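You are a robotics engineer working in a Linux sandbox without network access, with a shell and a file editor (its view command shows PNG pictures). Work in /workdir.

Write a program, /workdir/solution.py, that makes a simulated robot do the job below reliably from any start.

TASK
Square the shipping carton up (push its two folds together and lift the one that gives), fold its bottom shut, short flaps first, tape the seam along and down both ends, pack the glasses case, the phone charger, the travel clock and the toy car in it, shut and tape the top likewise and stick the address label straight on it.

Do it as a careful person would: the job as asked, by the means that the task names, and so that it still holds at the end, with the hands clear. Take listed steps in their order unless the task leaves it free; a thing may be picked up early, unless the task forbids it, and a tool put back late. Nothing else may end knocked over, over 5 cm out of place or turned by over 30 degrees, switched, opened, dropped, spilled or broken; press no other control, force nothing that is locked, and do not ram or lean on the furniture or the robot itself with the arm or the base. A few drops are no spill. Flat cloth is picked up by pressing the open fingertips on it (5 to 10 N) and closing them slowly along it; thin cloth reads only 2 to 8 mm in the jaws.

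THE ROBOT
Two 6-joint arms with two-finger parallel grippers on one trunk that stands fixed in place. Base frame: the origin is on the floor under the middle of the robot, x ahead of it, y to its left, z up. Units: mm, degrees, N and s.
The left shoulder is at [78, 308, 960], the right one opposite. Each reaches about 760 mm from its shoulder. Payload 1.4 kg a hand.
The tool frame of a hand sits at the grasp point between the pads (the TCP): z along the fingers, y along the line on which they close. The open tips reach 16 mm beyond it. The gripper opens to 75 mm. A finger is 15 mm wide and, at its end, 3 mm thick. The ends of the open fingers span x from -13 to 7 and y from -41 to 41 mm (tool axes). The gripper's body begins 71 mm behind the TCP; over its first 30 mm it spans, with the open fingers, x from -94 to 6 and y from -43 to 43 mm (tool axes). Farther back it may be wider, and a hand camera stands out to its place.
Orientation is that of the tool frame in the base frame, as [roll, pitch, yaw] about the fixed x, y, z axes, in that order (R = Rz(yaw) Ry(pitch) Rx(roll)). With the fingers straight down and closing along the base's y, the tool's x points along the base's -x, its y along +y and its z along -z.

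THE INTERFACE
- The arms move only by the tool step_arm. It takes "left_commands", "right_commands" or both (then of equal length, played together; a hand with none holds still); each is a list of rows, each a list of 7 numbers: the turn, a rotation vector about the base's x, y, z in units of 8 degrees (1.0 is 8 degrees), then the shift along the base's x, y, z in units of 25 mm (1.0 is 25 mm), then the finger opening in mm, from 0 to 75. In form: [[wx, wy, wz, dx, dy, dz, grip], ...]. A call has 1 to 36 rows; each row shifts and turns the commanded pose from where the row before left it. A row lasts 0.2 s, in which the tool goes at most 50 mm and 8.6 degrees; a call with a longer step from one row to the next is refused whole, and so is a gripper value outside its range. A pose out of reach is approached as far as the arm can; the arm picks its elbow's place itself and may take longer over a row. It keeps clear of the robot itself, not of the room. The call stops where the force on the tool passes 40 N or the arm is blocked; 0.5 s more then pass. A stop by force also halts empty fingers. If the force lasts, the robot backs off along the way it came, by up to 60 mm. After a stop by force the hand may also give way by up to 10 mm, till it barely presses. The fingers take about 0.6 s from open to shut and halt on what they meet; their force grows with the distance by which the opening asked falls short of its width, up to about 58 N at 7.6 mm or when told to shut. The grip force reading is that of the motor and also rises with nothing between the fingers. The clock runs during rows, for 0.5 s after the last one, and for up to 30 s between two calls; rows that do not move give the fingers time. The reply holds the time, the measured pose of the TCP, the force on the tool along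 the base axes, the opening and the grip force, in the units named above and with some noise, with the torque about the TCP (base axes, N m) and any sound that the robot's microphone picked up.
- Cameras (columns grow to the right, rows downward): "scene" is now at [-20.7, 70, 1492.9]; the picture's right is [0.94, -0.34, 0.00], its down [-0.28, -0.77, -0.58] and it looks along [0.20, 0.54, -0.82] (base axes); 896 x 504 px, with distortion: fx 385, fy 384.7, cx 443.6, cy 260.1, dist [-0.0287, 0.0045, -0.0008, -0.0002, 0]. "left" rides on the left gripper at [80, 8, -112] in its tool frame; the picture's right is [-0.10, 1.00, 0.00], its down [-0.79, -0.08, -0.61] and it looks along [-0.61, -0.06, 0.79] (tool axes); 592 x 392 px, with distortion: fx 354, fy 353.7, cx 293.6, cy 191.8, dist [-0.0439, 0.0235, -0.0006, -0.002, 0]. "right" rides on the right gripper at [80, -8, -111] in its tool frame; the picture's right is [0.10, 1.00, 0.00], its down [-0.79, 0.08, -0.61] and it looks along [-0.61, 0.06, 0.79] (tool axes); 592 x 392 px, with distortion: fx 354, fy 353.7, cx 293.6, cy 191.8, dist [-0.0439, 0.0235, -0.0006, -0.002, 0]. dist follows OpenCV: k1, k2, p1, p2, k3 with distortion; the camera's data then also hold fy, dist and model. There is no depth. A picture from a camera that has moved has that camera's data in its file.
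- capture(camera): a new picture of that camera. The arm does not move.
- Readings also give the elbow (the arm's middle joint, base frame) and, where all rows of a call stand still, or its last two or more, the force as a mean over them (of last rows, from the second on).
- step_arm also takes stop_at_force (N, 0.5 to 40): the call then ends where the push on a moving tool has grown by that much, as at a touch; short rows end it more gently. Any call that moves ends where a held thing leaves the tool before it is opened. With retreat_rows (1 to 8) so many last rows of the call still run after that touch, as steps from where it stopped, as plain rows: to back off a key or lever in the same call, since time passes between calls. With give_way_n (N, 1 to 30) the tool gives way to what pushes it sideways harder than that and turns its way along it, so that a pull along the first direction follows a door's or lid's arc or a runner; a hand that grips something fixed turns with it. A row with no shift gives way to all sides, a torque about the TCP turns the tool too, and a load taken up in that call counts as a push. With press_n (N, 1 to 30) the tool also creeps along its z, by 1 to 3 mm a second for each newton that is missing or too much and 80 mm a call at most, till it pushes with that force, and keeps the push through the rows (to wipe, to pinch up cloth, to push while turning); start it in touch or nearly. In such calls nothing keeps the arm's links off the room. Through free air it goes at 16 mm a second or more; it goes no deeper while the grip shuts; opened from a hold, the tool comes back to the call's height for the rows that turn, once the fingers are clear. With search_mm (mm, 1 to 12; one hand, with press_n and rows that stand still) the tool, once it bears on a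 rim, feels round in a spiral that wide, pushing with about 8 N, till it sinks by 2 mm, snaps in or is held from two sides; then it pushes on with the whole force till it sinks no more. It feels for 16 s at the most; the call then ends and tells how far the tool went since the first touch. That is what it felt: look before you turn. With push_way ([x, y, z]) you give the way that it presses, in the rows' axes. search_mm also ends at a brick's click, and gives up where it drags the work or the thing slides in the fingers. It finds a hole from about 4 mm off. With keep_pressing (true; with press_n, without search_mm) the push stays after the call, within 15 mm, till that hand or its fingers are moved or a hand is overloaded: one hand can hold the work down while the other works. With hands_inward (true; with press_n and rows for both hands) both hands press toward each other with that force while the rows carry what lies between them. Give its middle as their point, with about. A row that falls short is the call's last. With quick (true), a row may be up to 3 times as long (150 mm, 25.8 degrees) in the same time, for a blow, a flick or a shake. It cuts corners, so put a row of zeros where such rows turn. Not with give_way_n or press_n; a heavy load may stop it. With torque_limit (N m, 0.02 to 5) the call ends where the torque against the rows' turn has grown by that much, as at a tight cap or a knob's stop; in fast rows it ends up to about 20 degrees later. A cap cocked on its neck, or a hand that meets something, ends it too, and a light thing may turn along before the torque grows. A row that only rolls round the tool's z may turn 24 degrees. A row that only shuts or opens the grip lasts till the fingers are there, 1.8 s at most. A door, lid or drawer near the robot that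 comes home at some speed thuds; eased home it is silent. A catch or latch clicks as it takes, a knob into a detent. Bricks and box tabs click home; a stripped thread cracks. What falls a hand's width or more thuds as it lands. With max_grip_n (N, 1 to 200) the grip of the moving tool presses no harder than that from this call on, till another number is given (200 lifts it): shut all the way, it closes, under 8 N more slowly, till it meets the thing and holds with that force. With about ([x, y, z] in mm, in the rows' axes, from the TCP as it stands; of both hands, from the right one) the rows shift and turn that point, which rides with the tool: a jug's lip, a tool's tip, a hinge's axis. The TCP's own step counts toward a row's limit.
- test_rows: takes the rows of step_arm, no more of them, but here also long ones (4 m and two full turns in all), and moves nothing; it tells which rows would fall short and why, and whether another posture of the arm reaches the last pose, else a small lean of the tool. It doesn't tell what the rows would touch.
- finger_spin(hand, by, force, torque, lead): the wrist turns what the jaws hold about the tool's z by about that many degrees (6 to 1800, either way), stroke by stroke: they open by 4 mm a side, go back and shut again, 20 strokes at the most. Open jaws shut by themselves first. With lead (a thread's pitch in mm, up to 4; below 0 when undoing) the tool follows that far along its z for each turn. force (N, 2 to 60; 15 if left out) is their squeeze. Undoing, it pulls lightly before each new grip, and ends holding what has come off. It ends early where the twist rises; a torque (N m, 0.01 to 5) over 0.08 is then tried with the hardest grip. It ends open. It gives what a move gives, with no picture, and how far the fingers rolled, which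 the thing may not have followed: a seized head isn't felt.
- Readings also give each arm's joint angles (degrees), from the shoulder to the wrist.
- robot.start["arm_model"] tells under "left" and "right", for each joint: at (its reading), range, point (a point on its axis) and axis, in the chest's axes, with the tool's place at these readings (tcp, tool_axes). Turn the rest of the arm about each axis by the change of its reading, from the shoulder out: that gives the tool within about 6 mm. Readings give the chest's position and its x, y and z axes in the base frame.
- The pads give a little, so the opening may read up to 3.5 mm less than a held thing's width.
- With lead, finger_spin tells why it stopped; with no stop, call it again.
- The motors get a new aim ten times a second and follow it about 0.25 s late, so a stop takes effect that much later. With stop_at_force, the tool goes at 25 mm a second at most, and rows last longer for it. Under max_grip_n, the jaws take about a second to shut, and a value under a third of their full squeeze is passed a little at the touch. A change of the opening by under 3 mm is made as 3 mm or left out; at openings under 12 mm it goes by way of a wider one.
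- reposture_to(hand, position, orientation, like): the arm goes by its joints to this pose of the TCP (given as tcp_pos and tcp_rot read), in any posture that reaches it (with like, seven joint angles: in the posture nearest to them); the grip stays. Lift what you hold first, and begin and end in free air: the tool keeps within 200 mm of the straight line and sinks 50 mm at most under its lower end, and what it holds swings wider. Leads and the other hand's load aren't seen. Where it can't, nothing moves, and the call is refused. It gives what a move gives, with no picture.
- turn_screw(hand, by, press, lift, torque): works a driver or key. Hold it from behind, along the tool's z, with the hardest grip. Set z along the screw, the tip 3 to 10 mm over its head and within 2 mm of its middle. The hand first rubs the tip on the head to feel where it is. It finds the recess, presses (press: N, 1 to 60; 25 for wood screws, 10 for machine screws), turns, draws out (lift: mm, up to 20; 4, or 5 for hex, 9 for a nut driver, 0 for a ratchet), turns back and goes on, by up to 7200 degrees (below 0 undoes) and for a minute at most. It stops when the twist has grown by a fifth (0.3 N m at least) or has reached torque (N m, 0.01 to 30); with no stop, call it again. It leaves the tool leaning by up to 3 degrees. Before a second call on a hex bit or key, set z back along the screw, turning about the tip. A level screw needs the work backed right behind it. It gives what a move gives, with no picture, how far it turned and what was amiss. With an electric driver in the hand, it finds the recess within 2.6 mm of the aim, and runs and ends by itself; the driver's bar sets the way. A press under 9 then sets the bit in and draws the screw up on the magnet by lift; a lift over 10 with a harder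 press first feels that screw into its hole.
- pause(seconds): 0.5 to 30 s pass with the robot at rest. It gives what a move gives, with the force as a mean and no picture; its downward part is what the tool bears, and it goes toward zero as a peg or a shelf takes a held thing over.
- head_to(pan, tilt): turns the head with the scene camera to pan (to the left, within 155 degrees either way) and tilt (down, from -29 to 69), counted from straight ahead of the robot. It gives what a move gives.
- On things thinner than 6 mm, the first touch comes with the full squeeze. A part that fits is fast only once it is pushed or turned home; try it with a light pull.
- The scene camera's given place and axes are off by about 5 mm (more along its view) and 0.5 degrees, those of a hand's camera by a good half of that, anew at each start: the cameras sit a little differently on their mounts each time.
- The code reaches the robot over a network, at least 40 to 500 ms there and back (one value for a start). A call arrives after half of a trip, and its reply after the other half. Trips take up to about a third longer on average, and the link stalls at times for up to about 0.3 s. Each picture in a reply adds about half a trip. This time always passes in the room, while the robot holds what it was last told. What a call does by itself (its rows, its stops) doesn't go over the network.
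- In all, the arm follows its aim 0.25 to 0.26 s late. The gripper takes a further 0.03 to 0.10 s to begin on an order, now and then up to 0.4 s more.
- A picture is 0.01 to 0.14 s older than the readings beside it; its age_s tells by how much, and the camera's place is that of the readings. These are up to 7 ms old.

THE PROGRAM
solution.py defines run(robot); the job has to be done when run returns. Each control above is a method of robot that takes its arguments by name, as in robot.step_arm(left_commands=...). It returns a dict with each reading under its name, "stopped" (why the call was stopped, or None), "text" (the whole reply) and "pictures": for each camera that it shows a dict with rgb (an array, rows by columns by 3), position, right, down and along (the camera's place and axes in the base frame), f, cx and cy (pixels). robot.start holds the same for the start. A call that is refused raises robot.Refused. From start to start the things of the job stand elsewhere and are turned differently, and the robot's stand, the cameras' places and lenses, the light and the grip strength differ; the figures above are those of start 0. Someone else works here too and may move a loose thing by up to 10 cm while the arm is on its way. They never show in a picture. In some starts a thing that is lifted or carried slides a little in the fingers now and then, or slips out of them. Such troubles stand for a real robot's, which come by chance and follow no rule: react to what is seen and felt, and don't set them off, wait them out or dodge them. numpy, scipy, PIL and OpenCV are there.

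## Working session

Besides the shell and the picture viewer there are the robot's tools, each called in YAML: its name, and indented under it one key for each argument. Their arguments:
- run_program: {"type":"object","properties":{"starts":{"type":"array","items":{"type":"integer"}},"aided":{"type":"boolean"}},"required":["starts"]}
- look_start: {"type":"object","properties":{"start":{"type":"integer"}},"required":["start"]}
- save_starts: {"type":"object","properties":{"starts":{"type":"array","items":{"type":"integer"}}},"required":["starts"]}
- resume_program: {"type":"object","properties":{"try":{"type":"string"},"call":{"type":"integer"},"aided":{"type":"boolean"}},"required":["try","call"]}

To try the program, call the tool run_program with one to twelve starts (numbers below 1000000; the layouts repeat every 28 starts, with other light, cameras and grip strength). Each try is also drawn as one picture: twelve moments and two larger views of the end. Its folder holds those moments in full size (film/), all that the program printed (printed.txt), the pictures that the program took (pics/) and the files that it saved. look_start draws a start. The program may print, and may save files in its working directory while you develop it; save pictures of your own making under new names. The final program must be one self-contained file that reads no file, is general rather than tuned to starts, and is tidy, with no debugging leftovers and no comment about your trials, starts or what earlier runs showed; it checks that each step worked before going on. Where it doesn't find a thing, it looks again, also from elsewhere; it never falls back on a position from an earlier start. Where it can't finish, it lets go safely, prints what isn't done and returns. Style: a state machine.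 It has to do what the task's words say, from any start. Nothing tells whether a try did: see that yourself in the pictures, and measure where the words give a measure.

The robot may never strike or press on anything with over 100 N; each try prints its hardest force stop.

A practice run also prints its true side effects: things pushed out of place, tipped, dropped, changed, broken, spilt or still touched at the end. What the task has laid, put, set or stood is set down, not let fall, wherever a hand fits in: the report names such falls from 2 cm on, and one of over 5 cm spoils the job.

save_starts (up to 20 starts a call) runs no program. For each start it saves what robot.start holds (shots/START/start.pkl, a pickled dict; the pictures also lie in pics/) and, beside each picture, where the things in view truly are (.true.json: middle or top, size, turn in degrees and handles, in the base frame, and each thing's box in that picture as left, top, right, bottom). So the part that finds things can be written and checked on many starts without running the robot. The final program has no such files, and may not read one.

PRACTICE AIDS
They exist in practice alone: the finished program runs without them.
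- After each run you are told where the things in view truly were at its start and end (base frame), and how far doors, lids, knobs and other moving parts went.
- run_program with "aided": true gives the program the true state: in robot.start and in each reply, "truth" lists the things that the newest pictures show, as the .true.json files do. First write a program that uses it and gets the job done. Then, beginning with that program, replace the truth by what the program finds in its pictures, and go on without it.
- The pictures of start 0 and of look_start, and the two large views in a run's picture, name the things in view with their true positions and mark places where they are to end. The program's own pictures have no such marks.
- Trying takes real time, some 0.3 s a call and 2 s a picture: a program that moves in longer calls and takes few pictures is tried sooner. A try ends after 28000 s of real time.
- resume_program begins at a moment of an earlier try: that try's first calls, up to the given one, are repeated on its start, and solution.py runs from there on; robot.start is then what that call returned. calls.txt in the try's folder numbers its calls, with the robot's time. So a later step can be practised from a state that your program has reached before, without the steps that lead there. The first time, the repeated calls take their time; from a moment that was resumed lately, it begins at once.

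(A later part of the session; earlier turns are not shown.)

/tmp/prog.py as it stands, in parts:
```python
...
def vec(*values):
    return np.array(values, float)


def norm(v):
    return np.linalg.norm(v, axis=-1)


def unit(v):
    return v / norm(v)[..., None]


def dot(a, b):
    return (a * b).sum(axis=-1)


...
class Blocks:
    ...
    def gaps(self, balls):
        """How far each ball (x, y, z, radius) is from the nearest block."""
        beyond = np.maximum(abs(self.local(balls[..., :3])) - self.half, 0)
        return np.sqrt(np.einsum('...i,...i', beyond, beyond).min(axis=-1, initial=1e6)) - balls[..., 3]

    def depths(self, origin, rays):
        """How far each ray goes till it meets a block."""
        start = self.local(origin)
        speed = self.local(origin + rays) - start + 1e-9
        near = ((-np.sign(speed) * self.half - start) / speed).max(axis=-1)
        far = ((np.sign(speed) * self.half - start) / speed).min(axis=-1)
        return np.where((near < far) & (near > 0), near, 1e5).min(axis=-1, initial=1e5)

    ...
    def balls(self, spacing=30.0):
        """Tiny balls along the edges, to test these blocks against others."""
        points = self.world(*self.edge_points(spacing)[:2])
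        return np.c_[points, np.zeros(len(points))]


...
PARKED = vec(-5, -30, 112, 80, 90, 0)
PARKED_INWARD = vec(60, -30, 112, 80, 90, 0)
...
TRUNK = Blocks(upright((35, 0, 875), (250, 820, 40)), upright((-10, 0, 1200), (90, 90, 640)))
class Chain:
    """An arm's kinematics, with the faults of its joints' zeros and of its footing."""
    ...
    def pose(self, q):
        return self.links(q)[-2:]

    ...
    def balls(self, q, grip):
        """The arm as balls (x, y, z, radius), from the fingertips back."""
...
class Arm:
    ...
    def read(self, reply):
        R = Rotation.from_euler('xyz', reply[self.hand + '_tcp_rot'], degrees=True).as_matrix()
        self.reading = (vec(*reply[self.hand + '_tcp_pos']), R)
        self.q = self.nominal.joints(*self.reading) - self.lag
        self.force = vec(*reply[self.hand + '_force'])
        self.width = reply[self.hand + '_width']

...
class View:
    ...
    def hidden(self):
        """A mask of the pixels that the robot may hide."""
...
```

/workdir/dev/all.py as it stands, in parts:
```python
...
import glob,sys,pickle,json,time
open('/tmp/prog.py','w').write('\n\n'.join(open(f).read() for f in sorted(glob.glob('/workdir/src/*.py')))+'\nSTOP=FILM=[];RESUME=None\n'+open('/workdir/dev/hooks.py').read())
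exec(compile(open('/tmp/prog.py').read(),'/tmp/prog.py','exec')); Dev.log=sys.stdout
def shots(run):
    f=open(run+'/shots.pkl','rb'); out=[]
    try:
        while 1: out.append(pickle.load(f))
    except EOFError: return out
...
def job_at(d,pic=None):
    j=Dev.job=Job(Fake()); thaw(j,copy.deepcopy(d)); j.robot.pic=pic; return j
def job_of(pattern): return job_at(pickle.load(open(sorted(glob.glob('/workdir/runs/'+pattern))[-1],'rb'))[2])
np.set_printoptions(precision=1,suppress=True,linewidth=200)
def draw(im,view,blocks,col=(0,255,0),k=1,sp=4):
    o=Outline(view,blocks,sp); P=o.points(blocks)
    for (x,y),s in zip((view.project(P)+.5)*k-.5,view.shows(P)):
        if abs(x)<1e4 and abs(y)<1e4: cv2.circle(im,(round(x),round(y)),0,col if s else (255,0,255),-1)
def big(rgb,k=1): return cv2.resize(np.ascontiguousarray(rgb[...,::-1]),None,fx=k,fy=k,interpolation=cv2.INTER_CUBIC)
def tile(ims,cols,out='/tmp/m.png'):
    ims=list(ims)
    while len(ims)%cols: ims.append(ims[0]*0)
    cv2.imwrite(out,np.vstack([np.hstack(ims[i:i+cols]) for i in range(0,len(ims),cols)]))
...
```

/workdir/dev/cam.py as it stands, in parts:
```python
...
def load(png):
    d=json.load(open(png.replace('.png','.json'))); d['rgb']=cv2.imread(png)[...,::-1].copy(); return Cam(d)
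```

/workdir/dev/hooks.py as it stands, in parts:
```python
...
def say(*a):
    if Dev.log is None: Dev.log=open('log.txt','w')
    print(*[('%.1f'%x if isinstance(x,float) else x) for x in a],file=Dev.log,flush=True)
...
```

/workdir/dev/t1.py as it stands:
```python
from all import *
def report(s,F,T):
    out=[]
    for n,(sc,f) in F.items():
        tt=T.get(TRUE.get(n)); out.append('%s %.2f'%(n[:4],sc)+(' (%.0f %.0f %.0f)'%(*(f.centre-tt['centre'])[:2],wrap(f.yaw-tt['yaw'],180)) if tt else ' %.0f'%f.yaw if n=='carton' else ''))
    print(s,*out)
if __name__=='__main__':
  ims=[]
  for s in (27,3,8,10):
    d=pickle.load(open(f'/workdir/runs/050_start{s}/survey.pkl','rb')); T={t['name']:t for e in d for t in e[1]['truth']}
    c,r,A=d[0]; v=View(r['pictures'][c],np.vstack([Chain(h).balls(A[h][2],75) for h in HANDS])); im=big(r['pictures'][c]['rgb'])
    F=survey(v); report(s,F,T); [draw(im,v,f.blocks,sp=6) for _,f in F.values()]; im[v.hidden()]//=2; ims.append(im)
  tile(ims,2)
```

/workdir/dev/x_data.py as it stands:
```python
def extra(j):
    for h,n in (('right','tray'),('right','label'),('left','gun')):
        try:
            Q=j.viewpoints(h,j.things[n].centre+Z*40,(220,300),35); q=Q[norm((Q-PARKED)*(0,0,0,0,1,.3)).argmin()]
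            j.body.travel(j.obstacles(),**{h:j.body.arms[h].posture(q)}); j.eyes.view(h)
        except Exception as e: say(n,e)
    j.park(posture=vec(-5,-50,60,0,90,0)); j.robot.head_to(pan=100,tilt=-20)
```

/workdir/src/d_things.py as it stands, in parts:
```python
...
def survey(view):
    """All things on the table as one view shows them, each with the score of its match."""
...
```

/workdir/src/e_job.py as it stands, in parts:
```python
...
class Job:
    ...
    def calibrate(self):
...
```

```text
truly, at the end (base frame, mm): shipping carton middle [502.0, 79.0, 742.0], turned -96.0 degrees; glasses case middle [438.0, -317.0, 762.0], turned -81.0 degrees; shipping carton inside top [457.0, 83.0, 818.0], turned -96.0 degrees; phone charger middle [338.0, -251.0, 758.0], turned -87.0 degrees; travel clock middle [344.0, -327.0, 772.0], turned -78.0 degrees; toy car middle [354.0, -404.0, 763.0], turned -80.0 degrees; address label middle [580.0, -325.0, 815.0], turned -82.0 degrees; label feeder middle [606.0, -322.0, 777.0], turned -82.0 degrees; lost property tray middle [392.0, -323.0, 747.0], turned -83.0 degrees; shipping carton right top flap middle [567.0, -114.0, 744.0], turned to -0.0 degrees (shut 90.0, open 0.0); shipping carton right wall middle [482.0, -106.0, 744.0], turned to 2.0 degrees (shut 90.0, open 0.0); shipping carton back top flap middle [575.0, -80.0, 751.0], turned to 0.0 degrees (shut 90.0, open 0.0); shipping carton back wall middle [486.0, -71.0, 751.0], turned to 178.0 degrees (shut 90.0, open 0.0); shipping carton right bottom flap middle [398.0, -97.0, 744.0], turned to -0.0 degrees (shut 90.0, open 0.0); shipping carton back bottom flap middle [398.0, -61.0, 751.0], turned to 0.0 degrees (shut 90.0, open 0.0); shipping carton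 front top flap middle [590.0, 69.0, 742.0], turned to 0.0 degrees (shut 90.0, open 0.0)
truly, parts that move: shipping carton back bottom flap turns from 90 (shut) to 0 (open) degrees: 0 at the start, 0 to 0 on the way, 0 at the end; shipping carton front bottom flap turns from 90 (shut) to 0 (open) degrees: 0 at the start, 0 to 0 on the way, 0 at the end; shipping carton left bottom flap turns from 90 (shut) to 0 (open) degrees: 0 at the start, 0 to 0 on the way, 0 at the end; shipping carton right bottom flap turns from 90 (shut) to 0 (open) degrees: -0 at the start, -0 to -0 on the way, -0 at the end; shipping carton right wall turns from 90 (shut) to 0 (open) degrees: 2 at the start, 2 to 2 on the way, 2 at the end; shipping carton back wall turns from 90 (shut) to 0 (open) degrees: 178 at the start, 178 to 178 on the way, 178 at the end; shipping carton left wall turns from 90 (shut) to 0 (open) degrees: 2 at the start, 2 to 2 on the way, 2 at the end; shipping carton right top flap turns from 90 (shut) to 0 (open) degrees: -0 at the start, -0 to -0 on the way, -0 at the end
Traceback (most recent call last):
  File "solution.py", line 1043, in run
    if 'extra' in globals(): extra(job)
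                             ~~~~~^^^^^
  File "solution.py", line 1050, in extra
    j.park(posture=vec(-5,-50,60,0,90,0)); j.robot.head_to(pan=100,tilt=-20)
    ~~~~~~^^^^^^^^^^^^^^^^^^^^^^^^^^^^^^^
  File "solution.py", line 944, in park
    self.body.travel(self.obstacles(), **{hand: self.body.arms[hand].posture(posture) for hand in hands or HANDS})
    ~~~~~~~~~~~~~~~~^^^^^^^^^^^^^^^^^^^^^^^^^^^^^^^^^^^^^^^^^^^^^^^^^^^^^^^^^^^^^^^^^^^^^^^^^^^^^^^^^^^^^^^^^^^^^^
  File "solution.py", line 492, in travel
    self.travel(obstacles, **{hand: goals[hand]})
    ~~~~~~~~~~~^^^^^^^^^^^^^^^^^^^^^^^^^^^^^^^^^^
  File "solution.py", line 496, in travel
    self.go(step=48, turn=8, **{hand: [self.arms[hand].posture(q) for q in part[:-1]] + [goals[hand].by(grip=None)]
    ~~~~~~~^^^^^^^^^^^^^^^^^^^^^^^^^^^^^^^^^^^^^^^^^^^^^^^^^^^^^^^^^^^^^^^^^^^^^^^^^^^^^^^^^^^^^^^^^^^^^^^^^^^^^^^^
  File "solution.py", line 450, in go
    raise Setback(f'the arm was stopped ({stopped})')
<run_path>.Setback: the arm was stopped (out of reach)

start 11: the program crashed; ended at 151 s after 56 calls; force stops 0; side effects: none; picture: runs/052_start11/film.png
truly, at the start (base frame, mm): shipping carton middle [526.0, 170.0, 742.0], turned -94.0 degrees; glasses case middle [596.0, -256.0, 762.0], turned -63.0 degrees; shipping carton inside top [481.0, 174.0, 818.0], turned -94.0 degrees; phone charger middle [482.0, -224.0, 758.0], turned -69.0 degrees; travel clock middle [510.0, -294.0, 772.0], turned -60.0 degrees; toy car middle [543.0, -365.0, 763.0], turned -62.0 degrees; address label middle [741.0, -232.0, 815.0], turned -79.0 degrees; shipping carton front bottom flap middle [437.0, 177.0, 742.0], turned to 0.0 degrees (shut 90.0, open 0.0); shipping carton back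 bottom flap middle [426.0, 28.0, 751.0], turned to 0.0 degrees (shut 90.0, open 0.0); shipping carton left bottom flap middle [443.0, 212.0, 748.0], turned to 0.0 degrees (shut 90.0, open 0.0); lost property tray middle [555.0, -276.0, 747.0], turned -65.0 degrees; shipping carton right bottom flap middle [427.0, -8.0, 744.0], turned to -0.0 degrees (shut 90.0, open 0.0); shipping carton right wall middle [512.0, -14.0, 744.0], turned to 2.0 degrees (shut 90.0, open 0.0); shipping carton left wall middle [528.0, 205.0, 748.0], turned to 2.0 degrees (shut 90.0, open 0.0); shipping carton back wall middle [514.0, 21.0, 751.0], turned to 178.0 degrees (shut 90.0, open 0.0); shipping carton back top flap middle [603.0, 14.0, 751.0], turned to 0.0 degrees (shut 90.0, open 0.0)
truly, at the end (base frame, mm): shipping carton middle [526.0, 170.0, 742.0], turned -94.0 degrees; glasses case middle [596.0, -256.0, 762.0], turned -63.0 degrees; shipping carton inside top [481.0, 174.0, 818.0], turned -94.0 degrees; travel clock middle [510.0, -294.0, 772.0], turned -60.0 degrees; toy car middle [543.0, -365.0, 763.0], turned -62.0 degrees; address label middle [741.0, -232.0, 815.0], turned -79.0 degrees; red tape gun middle [523.0, 467.0, 769.0], turned -1.0 degrees; shipping carton left bottom flap middle [443.0, 212.0, 748.0], turned to 0.0 degrees (shut 90.0, open 0.0); shipping carton left wall middle [528.0, 205.0, 748.0], turned to 2.0 degrees (shut 90.0, open 0.0); shipping carton front bottom flap middle [437.0, 177.0, 742.0], turned to 0.0 degrees (shut 90.0, open 0.0); shipping carton left top flap middle [613.0, 199.0, 748.0], turned to 0.0 degrees (shut 90.0, open 0.0); shipping carton front top flap middle [614.0, 164.0, 742.0], turned to 0.0 degrees (shut 90.0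, open 0.0)
truly, parts that move: shipping carton front bottom flap turns from 90 (shut) to 0 (open) degrees: 0 at the start, 0 to 0 on the way, 0 at the end; shipping carton back bottom flap turns from 90 (shut) to 0 (open) degrees: 0 at the start, 0 to 0 on the way, 0 at the end; shipping carton left bottom flap turns from 90 (shut) to 0 (open) degrees: 0 at the start, 0 to 0 on the way, 0 at the end; shipping carton right bottom flap turns from 90 (shut) to 0 (open) degrees: -0 at the start, -0 to -0 on the way, -0 at the end; shipping carton right wall turns from 90 (shut) to 0 (open) degrees: 2 at the start, 2 to 2 on the way, 2 at the end; shipping carton left wall turns from 90 (shut) to 0 (open) degrees: 2 at the start, 2 to 2 on the way, 2 at the end; shipping carton back wall turns from 90 (shut) to 0 (open) degrees: 178 at the start, 178 to 178 on the way, 178 at the end; shipping carton back top flap turns from 90 (shut) to 0 (open) degrees: 0 at the start, 0 to 0 on the way, 0 at the end
Traceback (most recent call last):
  File "solution.py", line 1043, in run
    if 'extra' in globals(): extra(job)
                             ~~~~~^^^^^
  File "solution.py", line 1050, in extra
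    j.park(posture=vec(-5,-50,60,0,90,0)); j.robot.head_to(pan=100,tilt=-20)
    ~~~~~~^^^^^^^^^^^^^^^^^^^^^^^^^^^^^^^
  File "solution.py", line 944, in park
    self.body.travel(self.obstacles(), **{hand: self.body.arms[hand].posture(posture) for hand in hands or HANDS})
    ~~~~~~~~~~~~~~~~^^^^^^^^^^^^^^^^^^^^^^^^^^^^^^^^^^^^^^^^^^^^^^^^^^^^^^^^^^^^^^^^^^^^^^^^^^^^^^^^^^^^^^^^^^^^^^
  File "solution.py", line 492, in travel
    self.travel(obstacles, **{hand: goals[hand]})
    ~~~~~~~~~~~^^^^^^^^^^^^^^^^^^^^^^^^^^^^^^^^^^
  File "solution.py", line 496, in travel
    self.go(step=48, turn=8, **{hand: [self.arms[hand].posture(q) for q in part[:-1]] + [goals[hand].by(grip=None)]
    ~~~~~~~^^^^^^^^^^^^^^^^^^^^^^^^^^^^^^^^^^^^^^^^^^^^^^^^^^^^^^^^^^^^^^^^^^^^^^^^^^^^^^^^^^^^^^^^^^^^^^^^^^^^^^^^
  File "solution.py", line 450, in go
    raise Setback(f'the arm was stopped ({stopped})')
<run_path>.Setback: the arm was stopped (out of reach)

start 12: the program crashed; ended at 146 s after 56 calls; force stops 0; side effects: none; picture: runs/052_start12/film.png
truly, at the start (base frame, mm): glasses case middle [432.0, -372.0, 762.0], turned -94.0 degrees; shipping carton inside top [429.0, 78.0, 818.0], turned -117.0 degrees; phone charger middle [350.0, -285.0, 758.0], turned -100.0 degrees; travel clock middle [339.0, -360.0, 772.0], turned -91.0 degrees; toy car middle [330.0, -437.0, 763.0], turned -93.0 degrees; address label middle [554.0, -431.0, 815.0], turned -96.0 degrees; shipping carton back bottom flap middle [321.0, -35.0, 751.0], turned to 0.0 degrees (shut 90.0, open 0.0); lost property tray middle [386.0, -367.0, 747.0], turned -96.0 degrees; shipping carton front bottom flap middle [390.0, 98.0, 742.0], turned to 0.0 degrees (shut 90.0, open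 0.0); shipping carton back wall middle [400.0, -76.0, 751.0], turned to 178.0 degrees (shut 90.0, open 0.0); shipping carton right top flap middle [460.0, -146.0, 744.0], turned to -0.0 degrees (shut 90.0, open 0.0); shipping carton right wall middle [384.0, -107.0, 744.0], turned to 2.0 degrees (shut 90.0, open 0.0); shipping carton left bottom flap middle [410.0, 128.0, 748.0], turned to 0.0 degrees (shut 90.0, open 0.0); shipping carton back top flap middle [479.0, -117.0, 751.0], turned to 0.0 degrees (shut 90.0, open 0.0); shipping carton left wall middle [485.0, 89.0, 748.0], turned to 2.0 degrees (shut 90.0, open 0.0); label feeder middle [580.0, -434.0, 777.0], turned -96.0 degrees
truly, at the end (base frame, mm): glasses case middle [432.0, -372.0, 762.0], turned -94.0 degrees; shipping carton inside top [429.0, 78.0, 818.0], turned -117.0 degrees; phone charger middle [350.0, -285.0, 758.0], turned -100.0 degrees; travel clock middle [339.0, -360.0, 772.0], turned -91.0 degrees; toy car middle [330.0, -437.0, 763.0], turned -93.0 degrees; address label middle [554.0, -431.0, 815.0], turned -96.0 degrees; label feeder middle [580.0, -434.0, 777.0], turned -96.0 degrees; lost property tray middle [386.0, -367.0, 747.0], turned -96.0 degrees; shipping carton back top flap middle [479.0, -117.0, 751.0], turned to 0.0 degrees (shut 90.0, open 0.0); carton leaflet middle [815.0, -171.0, 873.0], turned -115.0 degrees; shipping carton back wall middle [400.0, -76.0, 751.0], turned to 178.0 degrees (shut 90.0, open 0.0); shipping carton back bottom flap middle [321.0, -35.0, 751.0], turned to 0.0 degrees (shut 90.0, open 0.0)
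truly, parts that move: shipping carton back bottom flap turns from 90 (shut) to 0 (open) degrees: 0 at the start, 0 to 0 on the way, 0 at the end; shipping carton front bottom flap turns from 90 (shut) to 0 (open) degrees: 0 at the start, 0 to 0 on the way, 0 at the end; shipping carton back wall turns from 90 (shut) to 0 (open) degrees: 178 at the start, 178 to 178 on the way, 178 at the end; shipping carton right top flap turns from 90 (shut) to 0 (open) degrees: -0 at the start, -0 to -0 on the way, -0 at the end; shipping carton right wall turns from 90 (shut) to 0 (open) degrees: 2 at the start, 2 to 2 on the way, 2 at the end; shipping carton left bottom flap turns from 90 (shut) to 0 (open) degrees: 0 at the start, 0 to 0 on the way, 0 at the end; shipping carton back top flap turns from 90 (shut) to 0 (open) degrees: 0 at the start, 0 to 0 on the way, 0 at the end; shipping carton left wall turns from 90 (shut) to 0 (open) degrees: 2 at the start, 2 to 2 on the way, 2 at the end
Traceback (most recent call last):
  File "solution.py", line 1043, in run
    if 'extra' in globals(): extra(job)
                             ~~~~~^^^^^
  File "solution.py", line 1050, in extra
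    j.park(posture=vec(-5,-50,60,0,90,0)); j.robot.head_to(pan=100,tilt=-20)
    ~~~~~~^^^^^^^^^^^^^^^^^^^^^^^^^^^^^^^
  File "solution.py", line 944, in park
    self.body.travel(self.obstacles(), **{hand: self.body.arms[hand].posture(posture) for hand in hands or HANDS})
    ~~~~~~~~~~~~~~~~^^^^^^^^^^^^^^^^^^^^^^^^^^^^^^^^^^^^^^^^^^^^^^^^^^^^^^^^^^^^^^^^^^^^^^^^^^^^^^^^^^^^^^^^^^^^^^
  File "solution.py", line 492, in travel
    self.travel(obstacles, **{hand: goals[hand]})
    ~~~~~~~~~~~^^^^^^^^^^^^^^^^^^^^^^^^^^^^^^^^^^
  File "solution.py", line 496, in travel
    self.go(step=48, turn=8, **{hand: [self.arms[hand].posture(q) for q in part[:-1]] + [goals[hand].by(grip=None)]
    ~~~~~~~^^^^^^^^^^^^^^^^^^^^^^^^^^^^^^^^^^^^^^^^^^^^^^^^^^^^^^^^^^^^^^^^^^^^^^^^^^^^^^^^^^^^^^^^^^^^^^^^^^^^^^^^
  File "solution.py", line 450, in go
    raise Setback(f'the arm was stopped ({stopped})')
<run_path>.Setback: the arm was stopped (out of reach)
```

```bash
cd /workdir
tail -3 runs/052_start1/log.txt | cut -c1-400
python3 - <<'EOF'
import re
s=open('dev/hooks.py').read()
s=s.replace("    if 'extra' in globals(): extra(job)","    try: 'extra' in globals() and extra(job)\n    except Exception as e: say(traceback.format_exc()[-700:]); print('extra failed',e)")
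open('dev/hooks.py','w').write(s)
EOF
cat > dev/t3.py <<'EOF'
from all import *
from t1 import report
ims=[]
for run in sorted(glob.glob('/workdir/runs/'+sys.argv[1]),key=lambda r:int(r.split('start')[1])):
    S=shots(run); T={t['name']:t for e in S for t in e[4]}; V=[]
    for n,c,pic,d,tr in S[:2]: V.append(job_at(d,pic).eyes.view())
    other,view=V; hid=view.hidden(); view.light[hid],view.screens=other.light[hid],view.screens[:0]
    F=survey(view); report(run.split('start')[1],F,T)
    im=big(S[1][2]['rgb']); im[hid]=big(S[0][2]['rgb'])[hid]; [draw(im,view,f.blocks,sp=6) for _,f in F.values()]; ims.append(cv2.resize(im[60:440,120:800],None,fx=.75,fy=.75,interpolation=cv2.INTER_AREA))
tile(ims,3)
EOF
cd dev && python3 t3.py '05[12]_*'
```

```text
== calibrate 5 t 12.3 cpu 4.2
== stop end 48 130.8
  >> 56 left hand out of reach, approached as far as the arm can: row 7 (row 7: the arm would meet the robot's body; short by 6.0 mm and 2.0 degrees)
1 cart 0.62 -123 gun 0.82 (-2 -2 0) cloc 0.52 (-8 -2 -0) case 0.38 (-0 -2 1) car 0.43 (-7 0 -3) tray 0.71 (-14 3 0) char 0.86 (-11 4 -1) labe 0.59 (-89 177 3) feed 0.18 (-138 157 1) leaf 0.61 tabl 0.67
2 cart 0.83 -55 gun 0.60 (-3 4 2) cloc 0.62 (-1 -1 6) case 0.78 (2 1 2) car 0.81 (5 -0 -0) tray 0.80 (-1 3 0) char 0.86 (-9 1 1) labe 0.86 (4 2 0) feed 0.68 (-2 -0 1) leaf 0.56 tabl 0.66
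3 cart 0.80 -111 gun 0.78 (1 -2 0) cloc 0.55 (1 -4 -0) case 0.74 (1 2 0) car 0.76 (7 -1 -1) tray 0.80 (2 2 -0) char 0.86 (-6 2 -1) labe 0.86 (2 0 1) feed 0.61 (15 5 2) leaf 0.63 tabl 0.70
4 cart 0.80 -48 gun 0.41 (-55 -947 69) cloc 0.65 (5 -4 4) case 0.77 (10 -6 3) car 0.81 (9 -2 -4) tray 0.77 (4 -2 -0) char 0.86 (-0 -6 -1) labe 0.86 (10 -6 -1) feed 0.65 (22 2 1) leaf 0.56 tabl 0.69
5 cart 0.85 -103 gun 0.77 (18 10 1) cloc 0.50 (8 1 1) case 0.67 (10 8 3) car 0.79 (13 6 -1) tray 0.78 (15 7 -0) char 0.66 (-46 -11 4) labe 0.86 (11 6 -0) feed 0.71 (6 6 1) leaf 0.53 tabl 0.67
6 cart 0.84 -100 gun 0.74 (7 -6 0) cloc 0.59 (2 -2 -3) case 0.72 (6 1 -0) car 0.16 (128 -8 84) tray 0.78 (3 -4 -1) char 0.85 (-3 3 1) labe 0.86 (6 -2 -0) feed 0.66 (-2 -4 -0) leaf 0.68 tabl 0.69
7 cart 0.83 -79 gun 0.77 (5 6 1) cloc 0.78 (7 2 19) case 0.72 (0 6 -1) car 0.82 (0 5 1) tray 0.80 (-0 6 1) char 0.86 (9 5 0) labe 0.86 (3 2 0) feed 0.70 (-2 1 0) leaf 0.52 tabl 0.69
8 cart 0.83 -75 gun 0.64 (14 6 -2) cloc 0.77 (-1 4 -11) case 0.71 (5 8 -1) car 0.76 (3 3 3) tray 0.77 (-9 3 0) char 0.86 (2 0 -1) labe 0.86 (2 2 -1) feed 0.75 (-3 1 -0) leaf 0.66 tabl 0.67
9 cart 0.83 -85 gun 0.48 (50 59 46) cloc 0.60 (-4 5 1) case 0.77 (-2 10 1) car 0.81 (-0 8 0) tray 0.78 (-15 5 1) char 0.86 (-11 9 -1) labe 0.86 (-1 7 0) feed 0.65 (-5 7 2) leaf 0.56 tabl 0.70
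10 cart 0.82 -95 gun 0.82 (4 -0 -0) cloc 0.58 (-3 1 9) case 0.73 (-3 1 0) car 0.33 (-4 -3 -1) tray 0.76 (-5 1 -1) char 0.86 (-9 0 1) labe 0.86 (-1 -2 -0) feed 0.71 (-9 -2 1) leaf 0.66 tabl 0.73
11 cart 0.83 -93 gun 0.65 (4 2 2) cloc 0.61 (5 -3 7) case 0.77 (6 -3 1) car 0.76 (9 -4 -4) tray 0.82 (-8 -4 -1) char 0.86 (-4 -4 1) labe 0.86 (7 -2 0) feed 0.61 (1 -4 1) leaf 0.57 tabl 0.67
12 cart 0.86 -116 gun 0.81 (11 4 -0) cloc 0.45 (12 -1 31) case 0.58 (3 -3 -1) car 0.16 (111 58 72) tray 0.74 (-10 -1 -1) char 0.86 (-4 3 1) labe 0.86 (5 -3 -1) feed 0.64 (-3 -2 0) leaf 0.59 tabl 0.67
13 cart 0.83 -125 gun 0.80 (18 -1 1) cloc 0.18 (28 21 85) case 0.70 (22 3 6) car 0.83 (20 1 1) tray 0.67 (-16 -3 -21) char 0.67 (-20 -29 -56) labe 0.83 (20 0 0) feed 0.56 (11 1 2) leaf 0.69 tabl 0.66
27 cart 0.83 -88 gun 0.80 (-0 -3 -0) cloc 0.48 (-4 7 -6) case 0.34 (-44 60 -78) car 0.69 (0 4 2) tray 0.66 (0 6 0) char 0.86 (1 13 -1) labe 0.86 (-1 4 -1) feed 0.69 (-8 4 1) leaf 0.76 tabl 0.68
```

View /tmp/m.png

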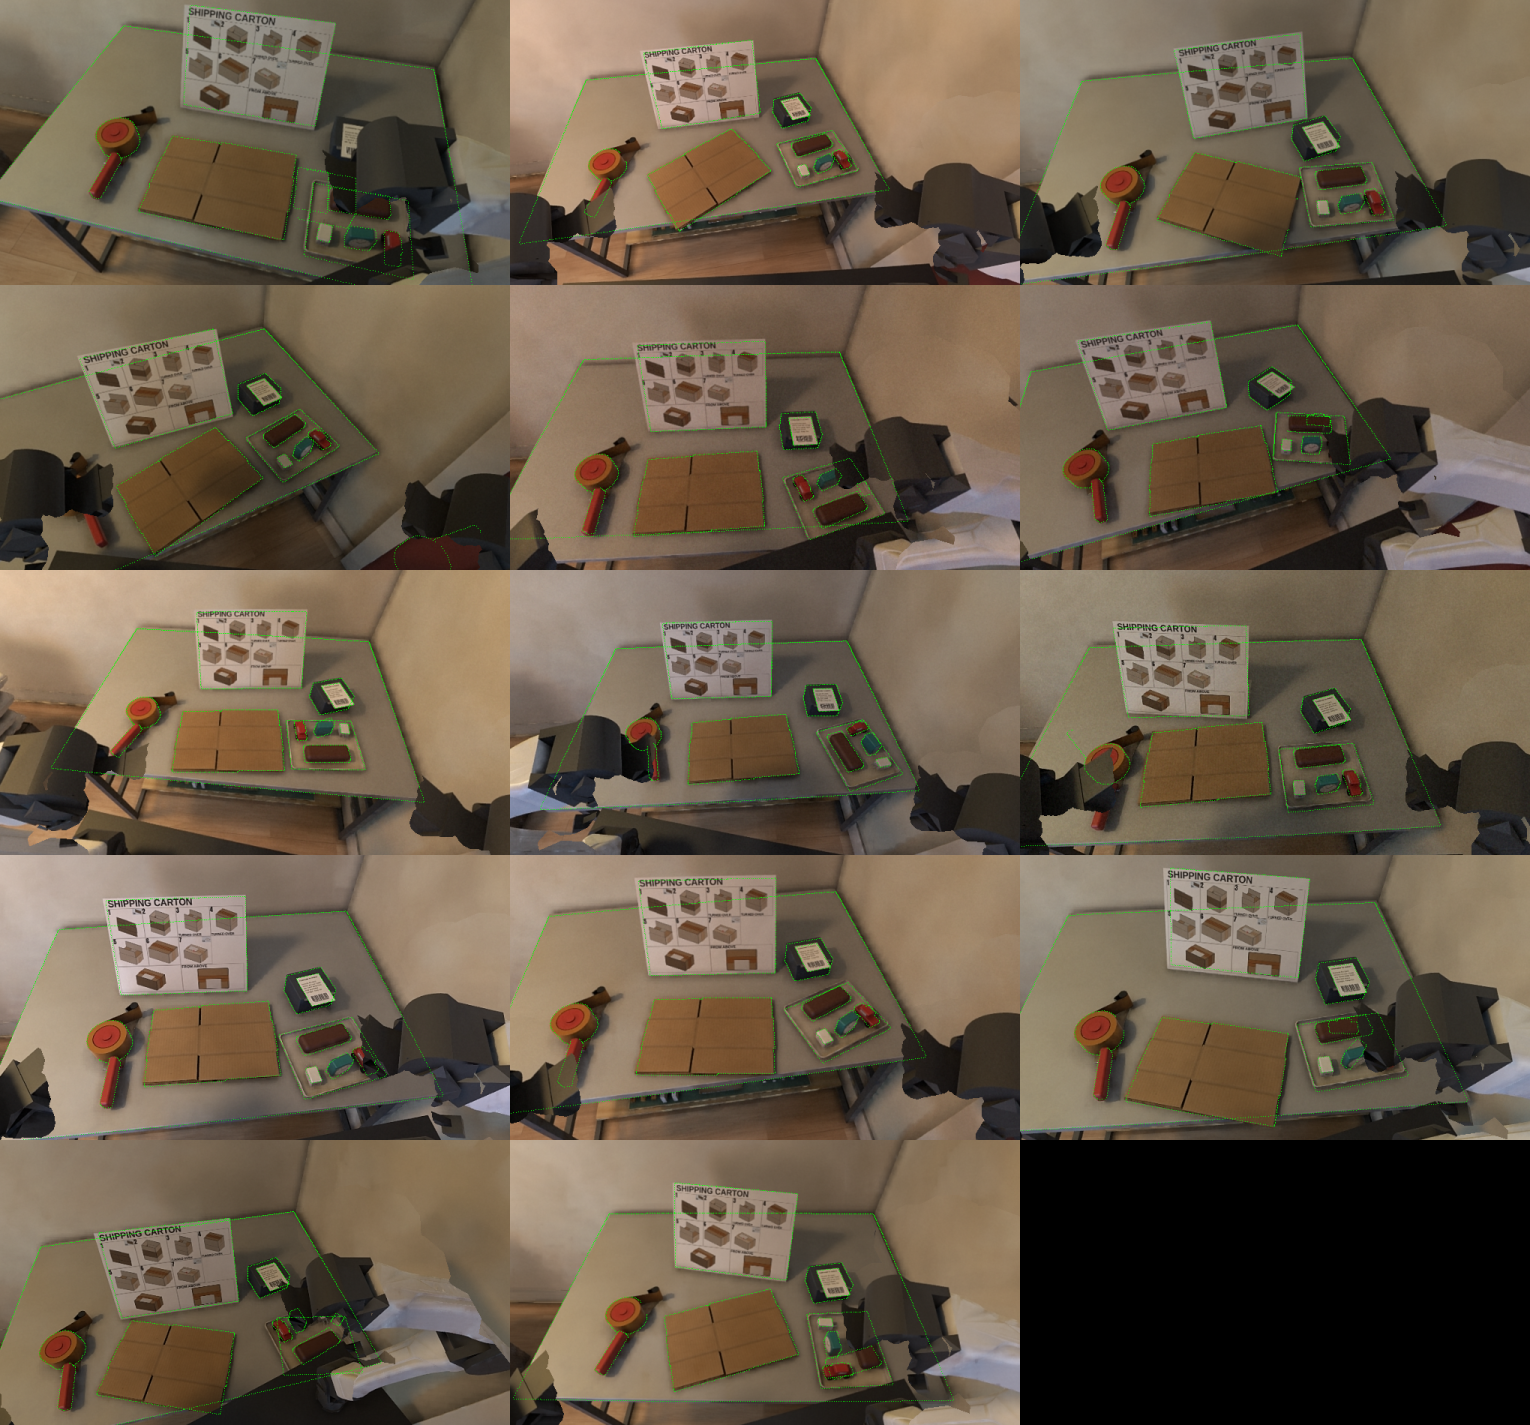

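```bash
cd /workdir/dev && cat > p1.py <<'EOF'
from all import *
for run in sorted(glob.glob('/workdir/runs/05[12]_*'),key=lambda r:int(r.split('start')[1])):
    j=job_of(run.split('/')[-1]+'/s*_end.pkl'); t=j.things['table']; s=int(run.split('start')[1]); st=pickle.load(open(f'/workdir/shots/{s}/start.pkl','rb'))
    loc=lambda p:((p-t.centre)@t.R)[:2].round()
    print(s,'yaw %.0f'%t.yaw,'Rsh',loc(vec(60,-300,0)),'Lsh',loc(vec(60,300,0)),'leaf',loc(j.things['leaflet'].centre),'cart',loc(j.things['carton'].centre),'head',st['head pan, tilt'],vec(*st['pictures']['scene']['position']).round(),'R',vec(*st['right_tcp_pos']).round(),'L',vec(*st['left_tcp_pos']).round())
EOF
python3 p1.py
```

```text
1 yaw -124 Rsh [ 364. -497.] Lsh [-135. -831.] leaf [ 2. 36.] cart [  -2. -227.] head [-20.5, 62.4] [  15.  -23. 1484.] R [ 334. -418.  961.] L [270. -27. 963.]
2 yaw -83 Rsh [ 366. -754.] Lsh [-230. -684.] leaf [15. 21.] cart [  -5. -241.] head [-2.4, 57.5] [  25.   -3. 1490.] R [ 345. -188.  961.] L [262.  76. 987.]
3 yaw -86 Rsh [ 332. -644.] Lsh [-267. -605.] leaf [90. 38.] cart [  -3. -245.] head [-4.1, 53.6] [  29.   -5. 1494.] R [ 328. -219.  983.] L [310. 122. 962.]
4 yaw -61 Rsh [ 257. -812.] Lsh [-268. -522.] leaf [ 23. -33.] cart [  -1. -259.] head [4.1, 48.5] [  34.    6. 1502.] R [269. -38. 962.] L [361. 221. 960.]
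5 yaw -105 Rsh [ 398. -564.] Lsh [-183. -716.] leaf [  7. -37.] cart [   5. -278.] head [-17.4, 65.3] [  13.  -18. 1481.] R [ 315. -284.  960.] L [268.  37. 961.]
6 yaw -94 Rsh [ 331. -712.] Lsh [-268. -754.] leaf [-64. -27.] cart [  43. -287.] head [-21.1, 53.6] [  25.  -27. 1495.] R [ 324. -224.  991.] L [272.  32. 996.]
7 yaw -84 Rsh [ 391. -736.] Lsh [-206. -676.] leaf [37. 25.] cart [ -16. -226.] head [11.3, 56.4] [  25.   14. 1491.] R [ 311. -119.  961.] L [339. 197. 960.]
8 yaw -77 Rsh [ 357. -727.] Lsh [-228. -595.] leaf [-48.  36.] cart [  31. -221.] head [9.7, 49.3] [  33.   14. 1500.] R [ 303. -137.  995.] L [ 304.  135. 1001.]
9 yaw -88 Rsh [ 411. -599.] Lsh [-188. -574.] leaf [-119.    3.] cart [ -27. -176.] head [-0.4, 55.7] [  27.   -0. 1492.] R [318. -99. 961.] L [ 304.  134. 1014.]
10 yaw -94 Rsh [ 330. -593.] Lsh [-269. -631.] leaf [-83.  18.] cart [   4. -184.] head [-9.5, 57.6] [  24.  -12. 1489.] R [ 311. -242.  960.] L [273.  30. 962.]
11 yaw -85 Rsh [ 364. -745.] Lsh [-234. -692.] leaf [ 38. -11.] cart [  13. -249.] head [-3.2, 51.6] [  32.   -4. 1497.] R [ 364. -211.  961.] L [306. 138. 983.]
12 yaw -103 Rsh [ 344. -576.] Lsh [-240. -711.] leaf [35. 68.] cart [ -21. -282.] head [-16.8, 56.9] [  23.  -21. 1490.] R [ 364. -260.  961.] L [274.   6. 962.]
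13 yaw -104 Rsh [ 354. -508.] Lsh [-227. -657.] leaf [  1. -68.] cart [ -49. -279.] head [-27.0, 61.3] [  14.  -30. 1485.] R [ 196. -517.  960.] L [268.  45. 962.]
27 yaw -105 Rsh [ 319. -524.] Lsh [-261. -676.] leaf [-32.  48.] cart [ -19. -212.] head [-14.6, 60.8] [  19.  -17. 1486.] R [ 346. -316.  962.] L [274.   7. 963.]
```

```bash
cd /workdir/dev && cat > p2.py <<'EOF'
from all import *
j=job_of('052_start3/s*_end.pkl'); ch=Chain('right'); cam=vec(22,-15,1490)
G=np.array([(x,y,770) for x in range(200,800,25) for y in range(-600,300,25)],float)
G=G[(TRUNK.depths(cam,unit(G-cam))>2000)&(G[:,1]>-620+np.maximum(0,G[:,0]-500)*.8)]
def hid(q,g=75):
    B=ch.balls(q,g); c=B[:,:3]-cam; r=unit(G-cam); a=r@c.T; return ((dot(c,c)-a*a)<(B[:,3]+14)**2).any(1)
rng=np.random.default_rng(0); Q=rng.uniform((-60,-60,40,-80,60,-90),(100,20,165,80,120,90),(60000,6)); Q[:,4:]=(90,0)
B=ch.balls(Q,75); 
ok=(TRUNK.gaps(B)[:,:-1].min(1)>50)&((B[...,1]-B[...,3]+np.maximum(0,60-B[...,0])*-.6).min(1)>-470)&((B[...,2]-B[...,3]).min(1)>930)&((B[...,0]-B[...,3]).min(1)>-110)&((B[...,0]+B[...,3]).max(1)<520)
Q=Q[ok];B=B[ok]; H=np.array([hid(q) for q in Q]); print(len(Q),'now',hid(PARKED).mean(),(hid(PARKED)&hid(PARKED_INWARD)).mean())
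w=np.where(G[:,1]>-200,4,1); sc=(H*w).mean(1)
for i in np.argsort(sc)[:6]: print(Q[i],H[i].mean().round(3),ch.pose(Q[i])[0])
for P in (PARKED,Q[sc.argmin()]):
  h=hid(P); s2=(H&h).mean(1)+norm(Q-P)*1e-5+((B[...,1]+B[...,3]).max(1)>-20)
  for i in np.argsort(s2)[:4]: print('  second',Q[i],(H[i]&h).mean().round(3),ch.pose(Q[i])[0])
EOF
python3 p2.py
```

```text
15740 now 0.11685116851168512 0.11685116851168512
[-21.9 -25.   68.2  11.5  90.    0. ] 0.0 [ 296.4 -394.9 1521.4]
[ 60.5 -19.   42.7 -44.4  90.    0. ] 0.0 [  27.7 -357.1 1698.5]
[ 36.8 -23.9  95.3 -28.2  90.    0. ] 0.0 [ 318.1 -107.1 1481.8]
[ -7.7 -12.5  65.4  -6.5  90.    0. ] 0.0 [ 383.6 -343.7 1547.2]
[ -0.8 -19.8  52.1 -30.2  90.    0. ] 0.0 [ 123.9 -300.8 1686.1]
[ 37.3 -28.1 100.2 -51.6  90.    0. ] 0.0 [ 247.5 -157.4 1535.1]
  second [-21.5 -26.3  99.2  67.7  90.    0. ] 0.0 [ 281.5 -387.5 1112.4]
  second [-21.9 -32.4 100.3  66.5  90.    0. ] 0.0 [ 267.8 -383.5 1130.6]
  second [-17.7 -25.2  96.5  63.4  90.    0. ] 0.0 [ 308.2 -379.  1133.8]
  second [-16.7 -27.   96.   61.4  90.    0. ] 0.0 [ 310.7 -375.2 1149.6]
  second [ 50.2 -28.9  56.9  35.4  90.    0. ] 0.0 [ 181.2 -154.7 1503.7]
  second [ 50.7 -22.8  57.1  41.   90.    0. ] 0.0 [ 218.5 -106.5 1458. ]
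  second [ 49.4 -28.5  57.3  26.5  90.    0. ] 0.0 [ 178.3 -161.8 1536.4]
  second [ 47.8 -26.   64.5  32.   90.    0. ] 0.0 [ 228.5 -114.2 1465.4]
```

```bash
cd /workdir/dev && sed -i '/^rng=/,$d' p2.py && cat >> p2.py <<'EOF'
G=np.array([(x,y,770) for x in range(150,850,25) for y in range(-700,300,25)],float); G=G[(TRUNK.depths(cam,unit(G-cam))>2000)]
for q in ((-5,-30,112,80),(-5,-30,90,60),(-5,-30,80,50),(-10,-28,85,55),(-5,-25,70,45),(0,-30,70,50),(-15,-28,95,62),(-5,-20,60,40)):
    q=vec(*q,90,0); B=ch.balls(q,75); h=hid(q); print(q,h.mean().round(3),ch.pose(q)[0],(B[:,1]-B[:,3]).min().round(),(B[:,0]-B[:,3]).min().round(),G[h][:,1].max(initial=-999),G[h][G[h][:,1].argmax()] if h.any() else '')
EOF
python3 p2.py
```

```text
[ -5. -30. 112.  80.  90.   0.] 0.181 [ 214.1 -313.5 1039.9] -383.0 -94.0 -400.0 [ 325. -400.  770.]
[ -5. -30.  90.  60.  90.   0.] 0.042 [ 315.4 -322.3 1204.8] -386.0 -94.0 -625.0 [ 375. -625.  770.]
[ -5. -30.  80.  50.  90.   0.] 0.0 [ 325.2 -323.2 1307. ] -384.0 -94.0 -999.0 
[-10. -28.  85.  55.  90.   0.] 0.001 [ 331.1 -347.8 1246. ] -407.0 -84.0 -700.0 [ 450. -700.  770.]
[ -5. -25.  70.  45.  90.   0.] 0.0 [ 338.6 -324.4 1370.9] -384.0 -73.0 -999.0 
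[  0. -30.  70.  50.  90.   0.] 0.0 [ 299.9 -300.  1370.8] -364.0 -94.0 -999.0 
[-15. -28.  95.  62.  90.   0.] 0.033 [ 308.5 -366.6 1158.5] -431.0 -82.0 -625.0 [ 325. -625.  770.]
[ -5. -20.  60.  40.  90.   0.] 0.0 [ 344.5 -324.9 1432.7] -383.0 -52.0 -999.0 
```

```bash
cd /workdir
grep -n "def feel" -A12 dev/motion.py; python3 - <<'EOF'
import sys; sys.path.insert(0,'/workdir/dev')
from all import *
S=shots('/workdir/runs/052_start3')
T={t['name']:t for e in S for t in e[4]}
for n in ('shipping carton','shipping carton inside','shipping carton left wall','shipping carton back bottom flap','red tape gun','address label','toy car'): print(T[n])
print(sorted(T))
EOF
```

```text
164:    def feel(self, hand, way, depth, force=4.0):
165-        """Go on along a way till something is met; tell where the aimed point of the tool is then."""
166-        arm = self.arms[hand]
167-        at = arm.aim.at
168-        self.move(**{hand: arm.aim.by(way * (depth + 45))}, step=4, stop_at_force=force)
169-        return arm.here(at).point
{'name': 'shipping carton', 'centre': [470.0, 129.0, 742.0], 'size': [220.0, 101.0, 4.0], 'yaw': -112.0, 'tilt': 0, 'foot_top_z': [740.0, 743.0]}
{'name': 'shipping carton inside', 'top': [429.0, 145.0, 818.0], 'size': [208.0, 138.0], 'yaw': -112.0}
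{'name': 'shipping carton left wall', 'centre': [483.0, 162.0, 748.0], 'moves': 'turns', 'axis': [-0.93, 0.37, 0.0], 'pivot': [455.0, 92.0, 749.0], 'now': 2.0, 'shut_open': [90.0, 0.0]}
{'name': 'shipping carton back bottom flap', 'centre': [332.0, 23.0, 751.0], 'handles': [[291.0, 1.0, 751.0]], 'moves': 'turns', 'axis': [-0.37, -0.93, 0.0], 'pivot': [367.0, 9.0, 751.0], 'now': 0.0, 'shut_open': [90.0, 0.0]}
{'name': 'red tape gun', 'centre': [458.0, 379.0, 769.0], 'size': [307.0, 125.0, 58.0], 'yaw': -4.0, 'tilt': 0, 'foot_top_z': [740.0, 798.0], 'handles': [[363.0, 368.0, 769.0]]}
{'name': 'address label', 'centre': [600.0, -232.0, 815.0], 'size': [76.0, 114.0, 0.0], 'yaw': -75.0, 'tilt': 0, 'foot_top_z': [814.0, 816.0]}
{'name': 'toy car', 'centre': [385.0, -356.0, 763.0], 'size': [40.0, 76.0, 38.0], 'yaw': -86.0, 'tilt': 0, 'foot_top_z': [744.0, 782.0]}
['address label', 'carton leaflet', 'glasses case', 'label feeder', 'lost property tray', 'phone charger', 'red tape gun', 'shipping carton', 'shipping carton back bottom flap', 'shipping carton back top flap', 'shipping carton back wall', 'shipping carton front bottom flap', 'shipping carton front top flap', 'shipping carton inside', 'shipping carton left bottom flap', 'shipping carton left top flap', 'shipping carton left wall', 'shipping carton right bottom flap', 'shipping carton right top flap', 'shipping carton right wall', 'toy car', 'travel clock']
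```

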